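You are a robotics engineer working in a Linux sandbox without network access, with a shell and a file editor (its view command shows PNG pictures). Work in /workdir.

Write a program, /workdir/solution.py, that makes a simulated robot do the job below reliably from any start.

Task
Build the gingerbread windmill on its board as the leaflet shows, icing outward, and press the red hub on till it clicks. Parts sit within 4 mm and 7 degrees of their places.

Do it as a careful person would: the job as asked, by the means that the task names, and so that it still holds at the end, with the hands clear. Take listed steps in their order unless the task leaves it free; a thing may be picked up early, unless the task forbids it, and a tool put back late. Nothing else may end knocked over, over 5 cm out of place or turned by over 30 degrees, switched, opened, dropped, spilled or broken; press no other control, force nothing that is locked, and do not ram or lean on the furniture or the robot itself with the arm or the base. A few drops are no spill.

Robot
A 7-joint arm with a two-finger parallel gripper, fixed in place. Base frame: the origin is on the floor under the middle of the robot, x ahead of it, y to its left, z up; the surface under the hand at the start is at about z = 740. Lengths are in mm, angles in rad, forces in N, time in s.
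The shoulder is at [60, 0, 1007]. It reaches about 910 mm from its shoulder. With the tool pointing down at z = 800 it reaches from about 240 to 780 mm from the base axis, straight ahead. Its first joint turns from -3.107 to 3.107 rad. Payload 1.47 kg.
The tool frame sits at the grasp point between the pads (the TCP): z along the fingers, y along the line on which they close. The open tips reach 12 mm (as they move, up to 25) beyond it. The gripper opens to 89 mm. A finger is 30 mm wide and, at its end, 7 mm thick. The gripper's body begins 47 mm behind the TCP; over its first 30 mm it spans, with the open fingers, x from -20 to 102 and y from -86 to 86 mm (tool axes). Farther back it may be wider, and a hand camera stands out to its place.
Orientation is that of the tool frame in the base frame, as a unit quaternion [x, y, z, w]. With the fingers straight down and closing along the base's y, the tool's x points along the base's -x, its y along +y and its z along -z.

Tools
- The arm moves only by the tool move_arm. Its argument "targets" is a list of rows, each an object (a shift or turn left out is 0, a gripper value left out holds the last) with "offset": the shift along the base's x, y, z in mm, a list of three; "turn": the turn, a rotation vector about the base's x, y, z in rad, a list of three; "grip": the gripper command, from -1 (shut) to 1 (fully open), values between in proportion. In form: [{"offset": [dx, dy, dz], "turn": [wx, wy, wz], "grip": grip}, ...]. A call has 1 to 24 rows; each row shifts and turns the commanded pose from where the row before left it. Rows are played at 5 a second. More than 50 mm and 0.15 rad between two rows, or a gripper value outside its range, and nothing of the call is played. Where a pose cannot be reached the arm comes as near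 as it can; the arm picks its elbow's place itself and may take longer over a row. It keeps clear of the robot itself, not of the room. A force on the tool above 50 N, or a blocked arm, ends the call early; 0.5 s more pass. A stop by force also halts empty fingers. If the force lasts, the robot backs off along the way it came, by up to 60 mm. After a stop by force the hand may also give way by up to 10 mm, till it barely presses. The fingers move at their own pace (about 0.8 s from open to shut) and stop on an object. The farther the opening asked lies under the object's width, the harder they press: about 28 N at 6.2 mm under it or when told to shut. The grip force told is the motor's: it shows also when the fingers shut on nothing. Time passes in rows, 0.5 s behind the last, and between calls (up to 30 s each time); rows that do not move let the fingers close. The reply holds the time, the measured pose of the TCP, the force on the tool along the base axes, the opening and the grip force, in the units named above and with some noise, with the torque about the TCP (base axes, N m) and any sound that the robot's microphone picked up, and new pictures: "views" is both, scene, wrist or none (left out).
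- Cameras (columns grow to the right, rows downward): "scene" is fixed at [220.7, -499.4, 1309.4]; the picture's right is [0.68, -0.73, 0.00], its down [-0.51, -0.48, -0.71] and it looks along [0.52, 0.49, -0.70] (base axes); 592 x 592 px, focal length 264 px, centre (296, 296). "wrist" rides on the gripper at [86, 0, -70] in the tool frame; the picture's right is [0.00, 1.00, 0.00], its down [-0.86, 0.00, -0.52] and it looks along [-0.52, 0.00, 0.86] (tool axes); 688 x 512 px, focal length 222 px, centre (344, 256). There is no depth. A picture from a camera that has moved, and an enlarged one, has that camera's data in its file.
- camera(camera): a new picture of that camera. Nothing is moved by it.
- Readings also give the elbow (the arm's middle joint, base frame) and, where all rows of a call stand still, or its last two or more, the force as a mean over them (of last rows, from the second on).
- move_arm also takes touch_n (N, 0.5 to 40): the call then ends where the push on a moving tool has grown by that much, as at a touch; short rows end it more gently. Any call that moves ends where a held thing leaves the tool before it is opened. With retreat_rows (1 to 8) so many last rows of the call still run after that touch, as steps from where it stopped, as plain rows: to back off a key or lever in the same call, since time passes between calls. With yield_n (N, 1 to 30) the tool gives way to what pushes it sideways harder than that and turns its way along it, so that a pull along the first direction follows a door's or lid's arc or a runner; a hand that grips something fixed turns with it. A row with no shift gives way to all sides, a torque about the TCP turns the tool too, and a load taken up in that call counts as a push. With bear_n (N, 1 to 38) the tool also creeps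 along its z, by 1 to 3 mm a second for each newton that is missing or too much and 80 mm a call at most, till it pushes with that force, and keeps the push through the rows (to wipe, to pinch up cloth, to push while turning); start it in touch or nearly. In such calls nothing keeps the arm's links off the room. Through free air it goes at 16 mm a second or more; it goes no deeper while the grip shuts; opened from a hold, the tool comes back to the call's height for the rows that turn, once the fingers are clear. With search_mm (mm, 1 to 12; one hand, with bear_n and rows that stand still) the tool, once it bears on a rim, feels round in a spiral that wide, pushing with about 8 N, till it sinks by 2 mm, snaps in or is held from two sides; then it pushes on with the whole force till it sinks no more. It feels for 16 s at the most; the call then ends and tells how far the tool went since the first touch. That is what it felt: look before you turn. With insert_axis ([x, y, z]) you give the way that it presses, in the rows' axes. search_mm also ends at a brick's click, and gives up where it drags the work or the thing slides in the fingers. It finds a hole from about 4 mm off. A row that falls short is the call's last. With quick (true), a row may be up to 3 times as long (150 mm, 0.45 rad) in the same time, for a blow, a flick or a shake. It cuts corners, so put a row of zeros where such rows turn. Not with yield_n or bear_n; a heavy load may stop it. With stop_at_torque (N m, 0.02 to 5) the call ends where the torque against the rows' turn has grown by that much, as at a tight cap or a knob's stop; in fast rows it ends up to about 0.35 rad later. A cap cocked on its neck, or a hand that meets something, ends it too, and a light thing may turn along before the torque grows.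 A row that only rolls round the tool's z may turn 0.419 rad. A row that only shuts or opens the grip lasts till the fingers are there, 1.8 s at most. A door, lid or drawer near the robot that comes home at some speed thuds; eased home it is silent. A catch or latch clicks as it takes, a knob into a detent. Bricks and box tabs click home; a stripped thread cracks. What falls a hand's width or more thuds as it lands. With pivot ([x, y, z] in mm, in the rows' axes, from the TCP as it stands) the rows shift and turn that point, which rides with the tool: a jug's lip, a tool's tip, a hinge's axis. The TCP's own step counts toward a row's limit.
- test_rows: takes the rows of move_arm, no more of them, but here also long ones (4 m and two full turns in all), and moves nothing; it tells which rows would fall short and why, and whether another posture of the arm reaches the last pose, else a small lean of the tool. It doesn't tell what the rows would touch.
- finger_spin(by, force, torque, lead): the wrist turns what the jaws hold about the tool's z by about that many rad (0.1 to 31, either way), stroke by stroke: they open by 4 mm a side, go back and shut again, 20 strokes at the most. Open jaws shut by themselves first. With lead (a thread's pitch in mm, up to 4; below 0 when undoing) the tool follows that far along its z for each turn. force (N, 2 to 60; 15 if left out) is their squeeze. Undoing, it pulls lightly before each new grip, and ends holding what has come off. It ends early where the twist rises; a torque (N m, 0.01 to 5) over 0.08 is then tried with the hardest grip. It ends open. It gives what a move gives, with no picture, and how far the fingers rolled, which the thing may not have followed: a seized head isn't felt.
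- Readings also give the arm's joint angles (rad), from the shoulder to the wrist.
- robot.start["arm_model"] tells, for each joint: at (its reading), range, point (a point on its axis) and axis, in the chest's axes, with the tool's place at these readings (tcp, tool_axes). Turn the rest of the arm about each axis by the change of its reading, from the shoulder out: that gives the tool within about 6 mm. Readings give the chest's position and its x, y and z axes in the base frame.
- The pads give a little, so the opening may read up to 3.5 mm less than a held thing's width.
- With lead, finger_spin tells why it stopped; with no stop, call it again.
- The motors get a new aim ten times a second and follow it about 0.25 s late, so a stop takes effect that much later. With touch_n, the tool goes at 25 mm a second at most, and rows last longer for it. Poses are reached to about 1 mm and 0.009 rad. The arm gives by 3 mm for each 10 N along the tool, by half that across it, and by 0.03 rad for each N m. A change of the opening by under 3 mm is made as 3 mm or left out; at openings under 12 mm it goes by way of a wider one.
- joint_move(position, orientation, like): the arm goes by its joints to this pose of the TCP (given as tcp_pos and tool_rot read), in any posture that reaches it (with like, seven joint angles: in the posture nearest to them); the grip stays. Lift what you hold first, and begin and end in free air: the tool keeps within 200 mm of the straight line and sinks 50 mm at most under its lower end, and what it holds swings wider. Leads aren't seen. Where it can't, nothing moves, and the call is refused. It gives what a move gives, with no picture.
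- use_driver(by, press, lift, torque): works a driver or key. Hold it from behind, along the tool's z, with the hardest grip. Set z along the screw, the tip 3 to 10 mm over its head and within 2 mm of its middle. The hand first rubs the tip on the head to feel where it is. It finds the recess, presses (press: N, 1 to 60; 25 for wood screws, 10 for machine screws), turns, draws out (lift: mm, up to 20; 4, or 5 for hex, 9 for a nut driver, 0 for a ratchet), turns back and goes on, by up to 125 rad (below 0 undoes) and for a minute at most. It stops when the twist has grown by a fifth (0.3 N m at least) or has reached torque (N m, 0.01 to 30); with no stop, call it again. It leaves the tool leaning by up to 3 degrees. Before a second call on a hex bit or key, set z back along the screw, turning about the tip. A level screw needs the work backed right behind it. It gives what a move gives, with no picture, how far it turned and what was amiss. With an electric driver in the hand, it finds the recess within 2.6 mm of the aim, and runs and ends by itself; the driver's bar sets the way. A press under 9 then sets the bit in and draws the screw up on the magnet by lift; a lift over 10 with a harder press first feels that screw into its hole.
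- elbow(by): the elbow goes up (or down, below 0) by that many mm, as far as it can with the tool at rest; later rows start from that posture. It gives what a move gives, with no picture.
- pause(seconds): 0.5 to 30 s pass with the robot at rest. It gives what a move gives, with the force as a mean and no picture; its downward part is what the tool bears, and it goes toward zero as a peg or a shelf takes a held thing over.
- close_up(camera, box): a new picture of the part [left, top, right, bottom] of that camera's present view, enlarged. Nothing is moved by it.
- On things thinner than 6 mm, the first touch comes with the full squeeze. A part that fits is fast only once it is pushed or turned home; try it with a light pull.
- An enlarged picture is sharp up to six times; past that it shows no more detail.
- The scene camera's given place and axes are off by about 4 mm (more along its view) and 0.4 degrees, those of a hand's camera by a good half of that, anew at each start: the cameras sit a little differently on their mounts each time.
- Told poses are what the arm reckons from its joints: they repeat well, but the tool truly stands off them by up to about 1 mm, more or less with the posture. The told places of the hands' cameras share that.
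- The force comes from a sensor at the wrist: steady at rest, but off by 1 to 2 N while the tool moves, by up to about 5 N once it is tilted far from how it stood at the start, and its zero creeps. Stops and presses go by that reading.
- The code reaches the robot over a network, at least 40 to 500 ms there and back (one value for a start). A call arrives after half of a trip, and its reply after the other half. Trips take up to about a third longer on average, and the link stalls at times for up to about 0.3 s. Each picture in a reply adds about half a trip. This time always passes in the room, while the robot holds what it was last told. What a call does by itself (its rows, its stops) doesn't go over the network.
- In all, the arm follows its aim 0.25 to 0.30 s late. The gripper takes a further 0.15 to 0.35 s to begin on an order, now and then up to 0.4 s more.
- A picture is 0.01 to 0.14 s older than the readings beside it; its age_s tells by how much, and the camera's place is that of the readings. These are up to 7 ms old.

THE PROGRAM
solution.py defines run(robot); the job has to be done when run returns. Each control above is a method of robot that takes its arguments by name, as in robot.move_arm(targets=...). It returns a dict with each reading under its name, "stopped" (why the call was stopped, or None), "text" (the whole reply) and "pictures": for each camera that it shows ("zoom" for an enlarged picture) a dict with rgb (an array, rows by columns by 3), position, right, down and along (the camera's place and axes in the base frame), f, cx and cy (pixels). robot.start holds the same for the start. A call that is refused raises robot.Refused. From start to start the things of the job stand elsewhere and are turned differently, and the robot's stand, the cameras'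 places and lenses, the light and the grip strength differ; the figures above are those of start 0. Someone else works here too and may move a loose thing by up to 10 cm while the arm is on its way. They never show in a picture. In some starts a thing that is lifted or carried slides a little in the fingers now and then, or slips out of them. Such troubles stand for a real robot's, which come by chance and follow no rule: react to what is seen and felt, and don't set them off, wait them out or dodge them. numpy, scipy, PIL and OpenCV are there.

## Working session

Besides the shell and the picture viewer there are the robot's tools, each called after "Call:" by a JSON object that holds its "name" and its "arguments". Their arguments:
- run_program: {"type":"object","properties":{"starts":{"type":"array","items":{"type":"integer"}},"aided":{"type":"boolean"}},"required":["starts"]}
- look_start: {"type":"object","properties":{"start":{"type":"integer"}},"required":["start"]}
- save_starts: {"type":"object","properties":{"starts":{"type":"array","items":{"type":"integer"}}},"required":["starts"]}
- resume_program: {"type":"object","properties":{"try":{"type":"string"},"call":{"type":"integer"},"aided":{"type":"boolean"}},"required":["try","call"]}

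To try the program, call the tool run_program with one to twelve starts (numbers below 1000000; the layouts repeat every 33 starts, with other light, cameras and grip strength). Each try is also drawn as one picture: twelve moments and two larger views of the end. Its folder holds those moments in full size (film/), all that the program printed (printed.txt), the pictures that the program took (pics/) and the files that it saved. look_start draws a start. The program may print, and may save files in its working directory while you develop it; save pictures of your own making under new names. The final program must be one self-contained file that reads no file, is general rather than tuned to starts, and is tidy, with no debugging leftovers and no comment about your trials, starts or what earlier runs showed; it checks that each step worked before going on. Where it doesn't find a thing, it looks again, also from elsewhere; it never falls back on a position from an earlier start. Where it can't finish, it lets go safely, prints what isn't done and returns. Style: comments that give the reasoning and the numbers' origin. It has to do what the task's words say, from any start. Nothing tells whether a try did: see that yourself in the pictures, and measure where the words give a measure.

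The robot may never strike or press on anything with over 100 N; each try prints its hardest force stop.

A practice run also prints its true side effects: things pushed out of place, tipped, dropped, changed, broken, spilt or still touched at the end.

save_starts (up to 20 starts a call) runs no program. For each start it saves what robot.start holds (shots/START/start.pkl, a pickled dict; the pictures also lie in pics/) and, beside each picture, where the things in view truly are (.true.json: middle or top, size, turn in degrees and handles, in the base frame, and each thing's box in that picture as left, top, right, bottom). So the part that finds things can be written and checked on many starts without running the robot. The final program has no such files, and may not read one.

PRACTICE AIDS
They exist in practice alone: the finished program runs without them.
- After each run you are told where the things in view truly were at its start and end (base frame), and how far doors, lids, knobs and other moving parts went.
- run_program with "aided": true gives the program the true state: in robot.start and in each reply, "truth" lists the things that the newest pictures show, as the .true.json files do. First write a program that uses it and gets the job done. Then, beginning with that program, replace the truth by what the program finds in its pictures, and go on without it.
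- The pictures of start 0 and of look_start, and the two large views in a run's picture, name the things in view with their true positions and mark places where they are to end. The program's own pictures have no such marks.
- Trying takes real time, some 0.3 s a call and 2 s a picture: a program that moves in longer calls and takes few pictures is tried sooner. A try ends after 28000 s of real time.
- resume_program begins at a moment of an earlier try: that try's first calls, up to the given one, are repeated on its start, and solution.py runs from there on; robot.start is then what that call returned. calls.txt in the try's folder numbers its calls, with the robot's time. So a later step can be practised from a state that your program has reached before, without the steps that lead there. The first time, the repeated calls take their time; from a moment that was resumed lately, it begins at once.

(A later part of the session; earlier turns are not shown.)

View /workdir/runs/036_start35/film.png

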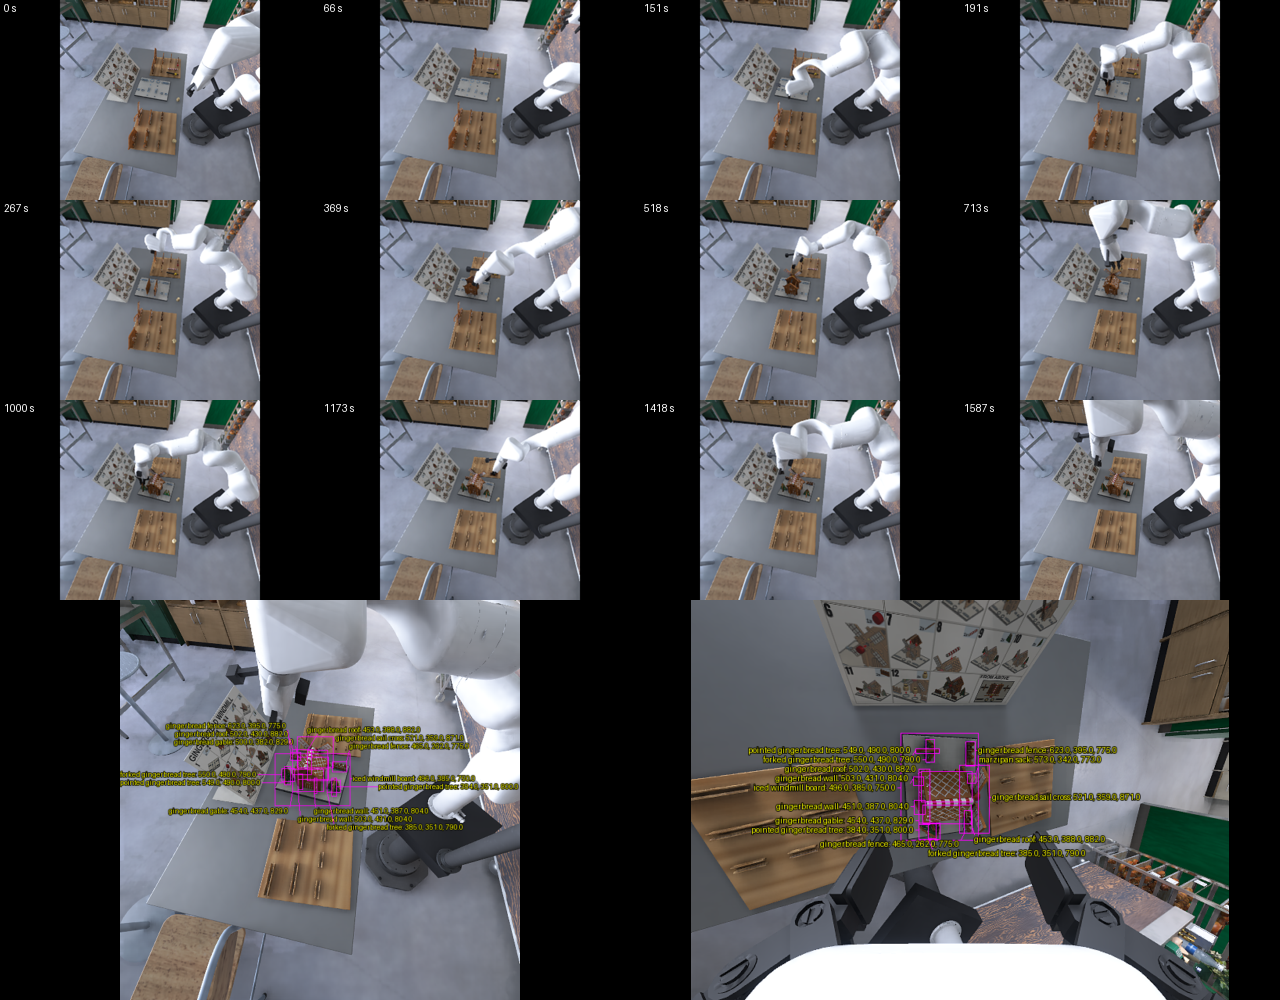

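```bash
cd /workdir; awk '/^== front gable/{c++} c>=1' runs/036_start41/printed.txt | cut -c1-210 | grep -v "^  fit[0-9]* #[0-9]* hold\[[^|]*| sup gable [^b]*$" | head -42
```

```text
== front gable at call 148 t 319
 take gable w17 g 1.68 at [ 46.6  -22.99  50.46] depth 12 cost 0.02 tilt 30 q [ 1.46  1.04 -0.16  1.12 -0.28  0.57  0.83]
  fit55 #154 tray[-0.7 -0.2 1.2 -0.0 0.1 0.1] | sup tray 0.70/1122 c0.96 gable 0.98/194 c0.93 0.2s
 put rest cost 0.07 tilt 30 q [ 1.59  0.77 -0.23  1.61 -0.42  0.38  1.03]
  fit56 #163 tray[0.2 1.1 -0.7 0.3 -0.1 -0.2]; scene[-0.0 1.7 2.8 0.1 -0.0 0.0]; hold[0.1 -0.4 0.4 -0.0 0.2 -0.4] | sup gable 0.62/676 c0.87 tray 0.69/3502 c0.96 1.0s
  fit65 #167 scene[0.6 1.1 0.5 0.0 -0.0 -0.0]; hold[0.1 -0.2 0.1 0.1 0.1 -0.0] | sup gable 0.68/633 c0.92 tray 0.60/3304 c0.94 0.9s
   left 0.3 open 15.6
  fit74 #176 gable[-0.7 -0.1 -0.0 -0.2 -0.2 0.1] | sup gable 0.81/440 c0.93 tray 0.59/3377 c0.94 1.0s
  fit75 #176 gable[-0.9 -0.1 0.0 -0.2 -0.1 0.2] | sup gable 0.82/438 c0.93 0.2s
  fit76 #176 gable[-0.0 0.0 -0.0 0.0 0.0 0.0] | sup gable 0.82/436 c0.93 0.2s
== front gable at call 177 t 372
 take gable w7 g 0.28 at [ 11.13   0.   139.28] depth 31 cost 0.03 tilt 30 q [1.18 0.89 0.15 1.08 0.42 0.97 1.84]
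  fit77 #183 tray[0.1 -0.4 -0.1 -0.1 -0.0 0.0] | sup tray 0.62/1343 c0.96 gable 0.90/353 c0.85 0.4s
 put front gable cost 0.04 tilt 30 q [0.56 0.1  0.08 2.2  0.61 1.01 1.07]
  fit78 #192 board[0.1 0.2 0.3 -0.0 0.0 0.0] | sup board 0.69/1906 c0.97 wall 0.84/870 c0.67 0.4s
  fit79 #192 scene[0.2 -1.0 -3.6 -0.0 -0.0 -0.1]; hold[1.9 -0.9 1.3 1.6 0.1 1.7] | sup gable 0.79/1476 c0.81 board 0.66/4512 c0.99 0.8s
Trying again: the gable may have slid in the fingers
 PRESENT
  fit88 #196 scene[-0.8 -0.3 -1.3 -0.0 0.0 -0.0]; hold[1.6 0.1 -0.5 0.5 -0.4 -0.6] | sup gable 0.63/1637 c0.82 board 0.66/2576 c0.99 0.6s
  fit97 #200 board[0.8 0.4 0.0 -0.0 -0.0 -0.2] | sup board 0.69/1840 c0.97 wall 0.89/797 c0.70 0.3s
  fit98 #200 hold[-0.4 0.1 0.1 -0.4 -0.2 0.4] | sup gable 0.80/1495 c0.81 board 0.68/4429 c0.99 0.8s
  fit107 #204 hold[-0.2 -0.1 -0.1 -0.1 0.1 -0.0] | sup gable 0.78/1472 c0.88 board 0.69/4371 c0.99 0.8s
   #207 move_arm F [-0.4  0.  -0.5] open 6.4 stopped in row 5: TOUCH
   #208 move_arm F [-0.7  0.4  0.6] open 6.4 stopped in row 3: TOUCH
   left 97.9 open 6.4
 PRESENT
  fit116 #214 hold[0.9 0.0 -0.3 0.2 -0.6 -0.4] | sup gable 0.64/1653 c0.83 board 0.66/2489 c0.99 0.7s
  fit125 #218 board[-0.1 -0.4 -0.0 -0.0 0.0 -0.1] | sup board 0.70/1973 c0.96 wall 0.90/883 c0.70 0.3s
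  fit126 #218 hold[-1.1 0.1 0.8 -0.1 -0.4 0.4] | sup gable 0.80/1495 c0.81 board 0.68/4580 c0.98 0.8s
  fit135 #222 hold[0.5 0.0 -0.4 -0.2 0.1 -0.0] | sup gable 0.79/1421 c0.88 board 0.70/4396 c0.99 0.8s
   #228 move_arm F [0.1 0.7 0.3] open 6.4 stopped in row 6: TOUCH
   #229 move_arm F [-0.4  0.7  0.4] open 6.4 stopped in row 3: TOUCH
   left 47.2 open 6.4
 PRESENT
  fit144 #235 hold[1.0 0.4 -0.7 0.8 -0.4 -1.0] | sup gable 0.63/1588 c0.83 board 0.66/2508 c0.99 0.6s
  fit153 #239 board[-0.3 -0.1 -0.6 -0.0 0.0 -0.0] | sup board 0.71/1954 c0.96 wall 0.88/872 c0.70 0.3s
  fit154 #239 hold[-0.7 -0.2 0.2 -0.1 -0.2 1.0] | sup gable 0.78/1489 c0.81 board 0.68/4535 c0.99 0.8s
  fit163 #243 hold[0.4 -0.1 -0.1 -0.2 0.0 -0.1] | sup gable 0.77/1481 c0.88 board 0.70/4383 c0.99 0.8s
   #246 move_arm F [-0.4  0.6 -0.8] open 6.4 stopped in row 6: TOUCH
   #247 move_arm F [-0.6  0.1  0.9] open 6.4 stopped in row 3: TOUCH
   left 97.3 open 6.4
 PRESENT
```

```bash
cd /workdir; awk '/^== sail/{c++} c>=1' runs/036_start55/printed.txt | cut -c1-210 | grep -v "^  fit[0-9]* #[0-9]* hold\[[^|]*| sup hub [^br]*$" | head -48
```

```text
== sail at call 206 t 389
 take sail w7 g 0.23 at [20.02  0.   41.18] depth 35 cost 0.01 tilt 15 q [ 0.27  0.58 -0.05  1.54 -0.21  1.16 -0.95]
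  fit81 #212 tray[0.2 0.5 -0.4 -0.0 -0.0 0.1] | sup tray 0.59/1101 c0.97 sail 0.87/324 c0.86 0.4s
 put sail cost 0.03 tilt 15 q [-0.25  0.24 -0.02  1.88 -0.13  1.26 -0.44]
  fit82 #221 board[0.3 0.5 -0.3 -0.0 -0.0 0.1] | sup board 0.63/947 c0.99 gable 0.87/739 c0.87 0.4s
  fit83 #221 hold[-0.3 -0.1 0.5 0.3 -0.1 0.1] | sup sail 0.83/1968 c0.66 board 0.75/2549 c0.99 0.8s
  fit84 #221 hold[-0.3 -0.1 0.5 0.3 -0.1 0.1] | sup sail 0.83/1972 c0.66 0.4s
  fit85 #221 hold[0.0 -0.0 0.0 0.0 0.0 0.0] | sup sail 0.83/1972 c0.66 0.4s
  fit86 #221 hold[-2.4 -0.1 -7.2 0.3 -0.1 0.1] | sup sail 0.83/1971 c0.66 0.4s
  fit87 #221 hold[0.0 -0.0 0.0 0.0 0.0 0.0] | sup sail 0.83/1972 c0.66 0.4s
  fit88 #221 hold[-11.5 0.3 -3.9 0.2 -0.2 0.1] | sup sail 0.51/2225 c0.60 0.4s
  fit89 #221 hold[-0.1 0.0 -0.0 -0.0 -0.0 -0.0] | sup sail 0.50/2218 c0.60 0.4s
  fit90 #221 hold[-2.2 0.3 -5.2 0.2 -0.2 0.1] | sup sail 0.34/2329 c0.51 0.4s
  fit91 #221 hold[-0.1 0.0 -0.0 0.0 -0.0 -0.0] | sup sail 0.33/2296 c0.52 0.4s
  fit92 #225 hold[-0.0 -0.0 0.0 -0.1 -0.0 -0.0] | sup sail 0.85/1497 c0.68 board 0.84/2595 c0.99 0.8s
  fit93 #225 hold[-0.0 -0.1 0.0 -0.1 -0.0 -0.0] | sup sail 0.85/1500 c0.68 0.3s
  fit94 #225 hold[0.0 -0.0 0.0 -0.0 -0.0 0.0] | sup sail 0.85/1497 c0.68 0.3s
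   left -0.3 open 6.2
  fit95 #235 sail[0.1 0.1 -1.3 1.1 0.0 0.0] | sup sail 0.88/1821 c0.53 board 0.83/3472 c0.99 0.9s
  fit96 #235 sail[0.1 0.1 -1.3 1.1 0.0 -0.0] | sup sail 0.88/1822 c0.53 0.4s
  fit97 #235 sail[0.0 0.0 0.0 -0.0 -0.0 0.0] | sup sail 0.88/1821 c0.53 0.4s
== hub at call 236 t 437
 take hub w16 g 0.00 at [ 0.  -8.  26.5] depth 10 cost 0.39 tilt 0 q [-1.    0.79  0.    1.42  0.    0.94  0.44]
  fit98 #242 tray[0.5 1.5 -0.6 -0.0 -0.2 -0.4]; hub[1.8 -0.1 -0.1 0.0 -0.0 0.1] | sup tray 0.43/720 c0.97 roof 0.00/0 c0.00 0.3s
 put rest cost 0.01 tilt 20 q [-0.77  0.86  0.12  1.35  0.26  0.71  2.13]
  fit99 #251 scene[0.8 -0.3 1.6 -0.1 -0.0 0.0]; hold[-0.3 0.0 -0.3 0.0 -0.0 -0.0] | sup hub 0.57/84 c0.67 tray 0.63/1956 c0.84 0.4s
  fit108 #255 tray[0.0 -1.4 -0.9 0.1 0.1 0.2]; hold[0.1 0.0 0.0 -0.0 0.0 -0.0] | sup hub 0.50/91 c0.58 tray 0.48/1409 c0.88 0.5s
   #259 move_arm F [0.7 0.5 0.6] open 16.8 stopped in row 4: TOUCH
   left 1.3 open 16.8
  fit129 #264 hub[0.3 1.2 -0.3 0.2 -0.0 0.2] | sup hub 0.41/109 c0.61 tray 0.48/1265 c0.85 0.5s
  fit130 #264 hub[4.1 0.5 -3.4 -3.4 0.2 3.3] | sup hub 0.48/112 c0.56 0.2s
  fit131 #264 hub[0.2 -0.1 0.4 -0.9 0.2 -0.1] | sup hub 0.45/116 c0.56 0.2s
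Trying again: the hub is not seen where it was set down
 LOCATE hub near [ 643. -418.  774.] #264
  fit132 #275 hub[-0.5 -0.1 0.8 -2.3 0.3 -2.1] | sup hub 0.43/409 c0.64 0.6s
  fit134 #275 hub[0.9 -1.5 1.5 4.0 -0.2 -0.5] | sup hub 0.51/330 c0.64 0.6s
  fit135 #275 hub[0.1 -0.1 -0.1 -1.3 -0.0 -0.7] | sup hub 0.50/329 c0.64 0.6s
  fit136 #275 hub[-1.5 -1.5 1.4 6.0 -2.8 2.4] | sup hub 0.58/360 c0.67 0.6s
  fit137 #275 hub[-0.1 -0.1 0.2 0.6 0.5 0.5] | sup hub 0.59/360 c0.67 0.6s
  fit138 #275 hub[0.6 -1.2 -0.2 -5.5 -0.5 -18.3] | sup hub 0.60/359 c0.67 0.6s
  fit139 #275 hub[0.1 0.0 -0.1 -0.5 0.6 -1.6] | sup hub 0.60/359 c0.67 0.6s
  fit140 #275 hub[-2.4 -0.2 0.1 3.8 -0.6 18.0] | sup hub 0.48/342 c0.68 0.6s
  fit141 #275 hub[-0.3 -0.5 3.5 -0.3 -0.6 12.6] | sup hub 0.73/342 c0.72 0.6s
  fit142 #275 hub[-0.5 -0.5 3.7 0.5 0.8 5.2] | sup hub 0.75/341 c0.73 0.6s
  fit143 #275 hub[-0.0 0.0 0.1 0.1 0.9 0.3] | sup hub 0.74/343 c0.73 0.6s
  fit144 #275 hub[1.6 -1.5 5.0 13.7 1.0 -17.8] | sup hub 0.73/341 c0.75 0.6s
  fit145 #275 hub[0.1 -0.1 0.5 1.4 -0.0 -1.5] | sup hub 0.75/340 c0.73 0.6s
  fit148 #275 hub[2.2 2.0 -1.4 -2.5 2.7 5.1] | sup hub 0.55/361 c0.68 0.5s
```

```bash
cd /workdir; ls; wc -l src/*.py
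```

```text
cal0.pkl
dev2.py
devh.py
diag.txt
ed.py
fake.py
leaflets.pkl
lib.py
m.png
mk.py
mont.py
o_034_start11_27.jpg
o_035_start20_23.jpg
o_035_start9_26.jpg
old
pics
rf.py
runs
s1.py
s2.py
s3.py
s4.py
s5.py
shots
sm.py
solution.py
src
src_v4
st.py
start0
t1.py
t10.py
t11.py
t12.py
t13.py
t14.py
t15.py
t16.py
t2.py
t3.py
t4.py
t5.py
t6.py
t7.py
t8.py
t9.py
t9a.txt
tl.py
v
vis.py
    83 src/a_math.py
    92 src/b_solid.py
    20 src/c_tint.py
   298 src/d_vision.py
   193 src/e_kit.py
   144 src/f_arm.py
   263 src/g_rig.py
   187 src/h_find.py
   187 src/i_grasp.py
   204 src/j_survey.py
    84 src/k_seats.py
   506 src/l_job.py
    20 src/m_run.py
  2281 total
```

```bash
cd /workdir; cat src/l_job.py | sed -n 1,260p
```

```text
# ------------------------------------------------------------------- the job

FIRM = spread((0.7, 0.3, 0.7), (0.4, 0.5, 0.4))     # how well a part's pose between the pads is known when taken
SLID = spread((4, 0.5, 4), (0.6, 5, 0.6))           # and should it have slid between them


class Job:
    def __init__(self, robot):
        self.rig = Rig(robot)
        self.survey = Survey(self.rig)
        self.built = {}         # the part in each filled seat
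        self.slips = collections.Counter()
        self.slid = np.eye(4)   # how the robot itself has moved the board

    @property
    def board(self):
        return self.survey.board

    def seat_pose(self, seat):
        """Where a seat is now: the parts have some play, and the seat goes with those that it lies on."""
        if not seat.anchors:
            return (seat.tray or self.board).at() @ seat.pose
        drawn = np.vstack([apply(SEATS[a].pose, contacts(seat.name, a)) for a in seat.anchors])
        real = np.vstack([apply(self.built[a].at(), contacts(seat.name, a)) for a in seat.anchors])
        turn = Rotation.align_vectors(real - real.mean(0), drawn - drawn.mean(0))[0]
        return pose(real.mean(0), turn.as_rotvec()) @ shifted(seat.pose, -drawn.mean(0))

    def way_out(self, seat):
        return self.seat_pose(seat)[:3, :3] @ seat.pose[:3, :3].T @ unit(seat.out)

    def misfit(self, seat, part):
        """How far a part is off its place, as a share of the 4 mm and 7 degrees that are allowed."""
        at, shares = inv(self.board.at()) @ part.at(), []
        for twin in twins(seat.kind):
            off = inv(seat.pose @ twin) @ at
            axis = AXES.get(seat.kind)
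            angle = np.linalg.norm(turn_of(off)) if axis is None else np.arccos(min(off[axis, axis], 1))
            shares.append(max(np.linalg.norm(apply(off, part.solid.middle) - part.solid.middle) / 4, angle / (7 * DEG)))
        return min(shares)

    def rests(self, part):
        """Free places on the trays, where a part can wait to be taken in another way."""
        others = self.rig.cloud([part, self.board] + self.survey.trays)
        for tray, packing in zip(self.survey.trays, PACKING):
            for place, height in resting_places(packing, part.name):
                if clearance(part.solid, tray.at() @ place, others) > 5:
                    yield Seat("rest", part.name, place, height * EZ, [], tray)

    # Choosing what to do

    def pick_end(self, part, at=None):
        at, out = part.at() if at is None else at, 30 * EZ
        for seat in SEATS.values():     # a part that sits amiss comes out the way that it went in
            depth = np.linalg.norm(seat.out)
            if seat.kind == part.name and gap(self.board.at() @ seat.pose, at)[0] < min(depth, 55) + 15:
                out = self.way_out(seat) * (depth + STANDOFF)
        turns = twins(part.name) if part.name in AXES else [np.eye(4)]
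        return End(self.rig, [Berth(0, at @ turn, out) for turn in turns], [part])

    def drop_end(self, seat, part=None):
        at, out = self.seat_pose(seat), self.way_out(seat) * (np.linalg.norm(seat.out) + STANDOFF)
        alike = twins(seat.kind)[:1 if seat.name == "bare spot" else None]
        offsets = [(0, twin) for twin in alike] if seat.tray else releases(seat.kind)
        return End(self.rig, [Berth(cost, at @ offset, out, offset) for cost, offset in offsets], [part])

    def by_way_of_a_rest(self, part, grasps, pick, drop):
        """The first carry of two, with the cost of both."""
        middle, options = (pick.berths[0].pose + drop.berths[0].pose) / 2, []
        for rest in sorted(self.rests(part), key=lambda r: np.linalg.norm((self.seat_pose(r) - middle)[:3, 3])):
            first = plan(grasps, pick, self.drop_end(rest, part))
            second = plan(grasps_of(part.name), self.pick_end(part, self.seat_pose(rest)), drop) if first.grasp else first
            options.append((first.cost + second.cost, part, rest, first))
            if options[-1][0] < 2.5 + grasps[0].cost:
                break
        return options

    def by_way_of_a_bare_spot(self, part, grasps, pick):
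        """A carry that lays a part down on the bare third of the first tray, flat and with its top toward the robot."""
        solid, tray, spots = part.solid, self.survey.trays[0], []
        others, lying = self.rig.cloud([part, tray, self.board]), part.at() @ pose(solid.middle)
        hinge = unit(np.cross(lying[:3, 1 if part.name in GROOVES else 2], EZ) + 1e-3 * EX)
        for x, yaw, lean in itertools.product((0, -75, 75), range(0, 360, 45), range(-75, 76, 25)):
            place = inv(tray.at()) @ pose(turn=EZ * yaw * DEG) @ pose(turn=hinge * lean * DEG) @ lying @ pose(-solid.middle)
            points = apply(place, solid.cloud)
            y = min(-105 - points[:, 1].mean(), -60 - points[:, 1].max())
            place = shifted(place, (x - points[:, 0].mean(), y, -points[:, 2].min()))
            at = tray.at() @ place
            worth = at[:3, 2] @ self.rig.inward(at) + (2 * abs(at[2, 1]) if part.name in GROOVES else at[2, 2])
            if clearance(solid, at, others) > 5:
                spots.append((worth, Seat("bare spot", part.name, place, 10 * EZ, [], tray)))
        for _, spot in sorted(spots, key=lambda s: -s[0]):
            if (way := plan(grasps[:48], pick, self.drop_end(spot, part))).grasp:
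                return [(way.cost + 50, part, spot, way)]
        return []

    def detours(self, part, seat, pick, drop):
        """Ways for a part that cannot be brought to its seat by a usual grasp."""
        kind = part.name
        cradled = kind == "hub" and part not in self.survey.astray
        grasps = pick.serving(hub_end_grasps() if cradled else grasps_of(kind) + grasps_of(kind, True) + edge_grasps(kind))
        if not grasps:
            return []
        options = self.by_way_of_a_rest(part, grasps, pick, drop)
        if kind in RIMS:
            direct = plan(grasps, pick, drop)
            options.append((direct.cost + 0.5, part, seat, direct))
        return [o for o in options if np.isfinite(o[0])] or self.by_way_of_a_bare_spot(part, grasps, pick)

    def loose(self, kind):
        return [part for part in self.survey.parts if part.name == kind and part not in self.built.values()]

    def choose(self, seats):
        """The farther seat comes first, since the hand leans in from the robot's side; with it the part that
        leaves an easy second one. A part that lies amiss on the board goes before all, to its nearest seat."""
        seats = sorted(seats, key=lambda seat: -gap(self.seat_pose(seat), pose(self.rig.arm.shoulder))[0])
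        kind = seats[0].kind
        parts = self.loose(kind)
        if amiss := [part for part in parts if part.parent is self.board][:1]:
            parts, seats = amiss, [min(seats, key=lambda seat: gap(self.seat_pose(seat), amiss[0].at())[0])]
        picks, drops = [self.pick_end(part) for part in parts], [self.drop_end(seat) for seat in seats]
        options = []
        for k, part in enumerate(parts):
            if kind == "hub" and abs(part.at()[2, 3] - TRAY_TOP - RESTING["hub"][0]) < 2:
                continue        # the posts of its cradle leave only its two ends to the fingers
            first = plan(grasps_of(kind), picks[k], drops[0])
            second = plan(grasps_of(kind), picks[1 - k], drops[1]).cost if len(parts) == len(seats) == 2 else 0
            options.append((first.cost + min(second, 50), part, seats[0], first))
        if not any(np.isfinite(option[0]) for option in options):
            if not plan(grasps_of(kind), drops[0], drops[0]).grasp:
                raise OutOfReach(seats[0])
            options = [option for part, pick in zip(parts, picks) for option in self.detours(part, seats[0], pick, drops[0])]
        best = min(options, key=lambda o: o[0], default=(np.inf,))
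        if not np.isfinite(best[0]):
            raise Trouble(f"the arm has no way to bring the {seats[0].name} to its place")
        return best[1:]

    # Taking a part

    def aim_at(self, part):
        """Fit a part, and all else on its tray, from just above the grasp. Tells whether it was there."""
        rig, base = self.rig, part.parent
        middle = apply(part.at(), part.solid.middle)
        view = rig.picture(apply(part.at(), part.solid.corners) + 50 * np.sign(apply(part.at(), part.solid.corners) - middle))
        if part in self.survey.astray:
            upward = np.abs(part.at()[2, :3])
            fit = rig.fit([view], [part], {part: spread(3 - 2.3 * upward, 0.5 + 3 * upward)})
        else:
            fit = rig.fit([view], self.survey.riders(base),
                          {base: spread((2, 2, 1), (0.1, 0.1, 0.4)), part: spread((0.7, 0.4, 0.2), (0.2, 0.1, 0.4))})
        return fit.shows(part)

    def reach_round(self, grasp, goal):
        """Bring the open jaws round the part and shut them. A finger that lands beside a slot tries again to either side."""
        rig = self.rig
        for aside in (0, 0.9, -0.9, 1.8, -1.8) if grasp.gape < grasp.width + 3 else (0,):
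            there = goal @ pose(EY * aside)
            rig.glide((there @ pose(-EZ * (grasp.depth + 3)), 6))
            rig.glide((there @ pose(-EZ * 3), min(3, grasp.depth / 5)), (there, 1.5), touch_n=3.5)
            if gap(rig.tool, there)[0] < 2.5:
                rig.jaws(0)
                return True
        return False

    def wedge(self, sack, goal):
        """Marzipan keeps a dent from 7 N on, and closing jaws can strike harder than that.

        So they are set 2 mm too narrow above the sack and slid down over its round shoulder, which holds it
        with 1.5 N. One that has slipped out before is taken more tightly.
        """
        rig = self.rig
        rig.glide((shifted(goal, 27 * EZ), 6))
        rig.jaws(max(26.1 - 0.4 * self.slips[sack], 25.2))
        rig.glide((shifted(goal, 18 * EZ), 1.5), (goal, 0.65), touch_n=9)
        return rig.tool[2, 3] < goal[2, 3] + 4.5

    def take(self, part, grasp, stance):
        rig = self.rig
        part.place = part.place @ inv(part.at()) @ stance.berth.pose
        rig.jaws(grasp.gape)
        rig.travel(backed(part.at() @ grasp.pose, grasp), stance.q)
        if not self.aim_at(part):
            raise Trouble(f"the {part.name} is not where it was seen")
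        goal = part.at() @ grasp.pose
        if not (self.wedge(part, goal) if part.name == "sack" else self.reach_round(grasp, goal)):
            self.back_off(grasp)
            raise Trouble(f"the fingers met something on their way to the {part.name}")
        # The pads centre and square the part; what is left of the miss lies in their plane.
        miss = twist(inv(rig.tool) @ goal) * (1, 0, 1, 0, 1, 0)
        if not grasp.width - 5 < rig.opening < grasp.width + 1.5:
            self.back_off(grasp)
            raise Trouble(f"the jaws have missed the {part.name}")
        rig.hold.place = pose(EZ * (reach_of_tips(grasp.width) - 8))
        part.place, part.parent = inv(rig.hold.place) @ pose(miss[:3], miss[3:]) @ inv(grasp.pose), rig.hold
        rig.held, rig.held_opening = part, rig.opening
        if not rig.glide((shifted(rig.tool, stance.berth.out), 4), touch_n=8):
            rig.glide((goal, 4), touch_n=3)
            self.back_off(grasp)
            raise Trouble(f"the {part.name} does not come out")

    def back_off(self, grasp):
        """Let go of what is held, and draw the fingers back from round it."""
        if self.rig.held:
            self.rig.let_go()
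        self.rig.jaws(grasp.gape)
        self.rig.glide((backed(self.rig.tool, grasp), 5))

    # Setting it down

    def observe(self, seat, part, play=0.6, whole=False, bold=False):
        """Fit a part, held or set down, and all round its seat. Tells whether the part was made out.

        Each camera shows the part and the seat in one picture, so the arm's own errors drop out.
        """
        rig, base = self.rig, seat.tray or self.board
        both = np.vstack([apply(at, part.solid.corners) for at in (part.at(rig.tool), self.seat_pose(seat))])
        area = np.vstack([both + way for way in np.r_[np.eye(3), -np.eye(3)] * 35])
        views = [rig.picture(None if whole else area), rig.picture(area, rig.scene)]
        if whole and not self.survey.board_stays(views[0]):
            raise Moved("the board is not where it was")
        others = [t for t in rig.things if t.parent is base and t is not part]
        free = {base: spread((1.2, 1.2, 0.7), (0.1, 0.1, 0.3)), rig.scene: spread(1, 0.05)}
        if not seat.tray:
            anchors = [self.built[a] for a in seat.anchors]
            free.update({t: spread((play, play, 0.2), 0.7 * play) if t in anchors else spread(0.3, 0.25) for t in others})
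        mover = rig.hold if part is rig.held else part
        before = {body: body.place for body in [mover, *free]}
        fit = rig.fit(views, [part, base] + others, {**free, mover: FIRM if part is rig.held else spread(1, 1)})
        if not seat.tray and fit.support[base] < 0.4:
            for body, place in before.items():
                body.place = place
            raise Moved("the board is not where it was")
        return self.cast_about(views, part, mover, before[mover], fit, bold)

    def cast_about(self, views, part, mover, expected, fit, bold):
        """Try poses farther off, which have to explain clearly more of the contour than the fit at hand.

        The icing repeats every 11 to 13 mm, so a held part is tried at every 8 mm that it may have slid down.
        Seen only edge-on, a part fits anywhere along the line of sight; such a pose is a reason to look
        again, and is believed only if `bold`.
        """
        rig, near, best = self.rig, mover.place, mover.place
        doubt, guesses = spread(4, 5), [(0, 0)]
        if part is rig.held:
            doubt, guesses = SLID, [(slid, 0) for slid in (0, 8, 16, 24)] + [(0, a) for a in (20, -20, 45, -45, 70, -70)]
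        down = unit(-mover.at(rig.tool)[2, :3] * (1, 0, 1) + 1e-3 * EZ)
        for slid, swung in guesses:
            if (slid and fit.support[part] > 0.85) or (swung and fit.support[part] > 0.55):
                break
            mover.place = expected @ pose(down * slid, EY * swung * DEG)
            for _ in range(2):
                wide = rig.fit(views, [part], {mover: doubt})
            if wide.merit(part) > fit.merit(part) + 5 + 0.02 * fit.length[part]:
                fit, best = wide, mover.place
        found, sure = fit.support[part] > 0.45, bold or fit.spread[mover][:3].max() < 0.8
        mover.place = (best if sure else near) if found else expected
        return found and (sure or gap(near, best)[0] < 2)

    def present(self, seat):
        """Hold the part up over its seat, turned so that the scene camera sees much of it, and fit it there."""
```

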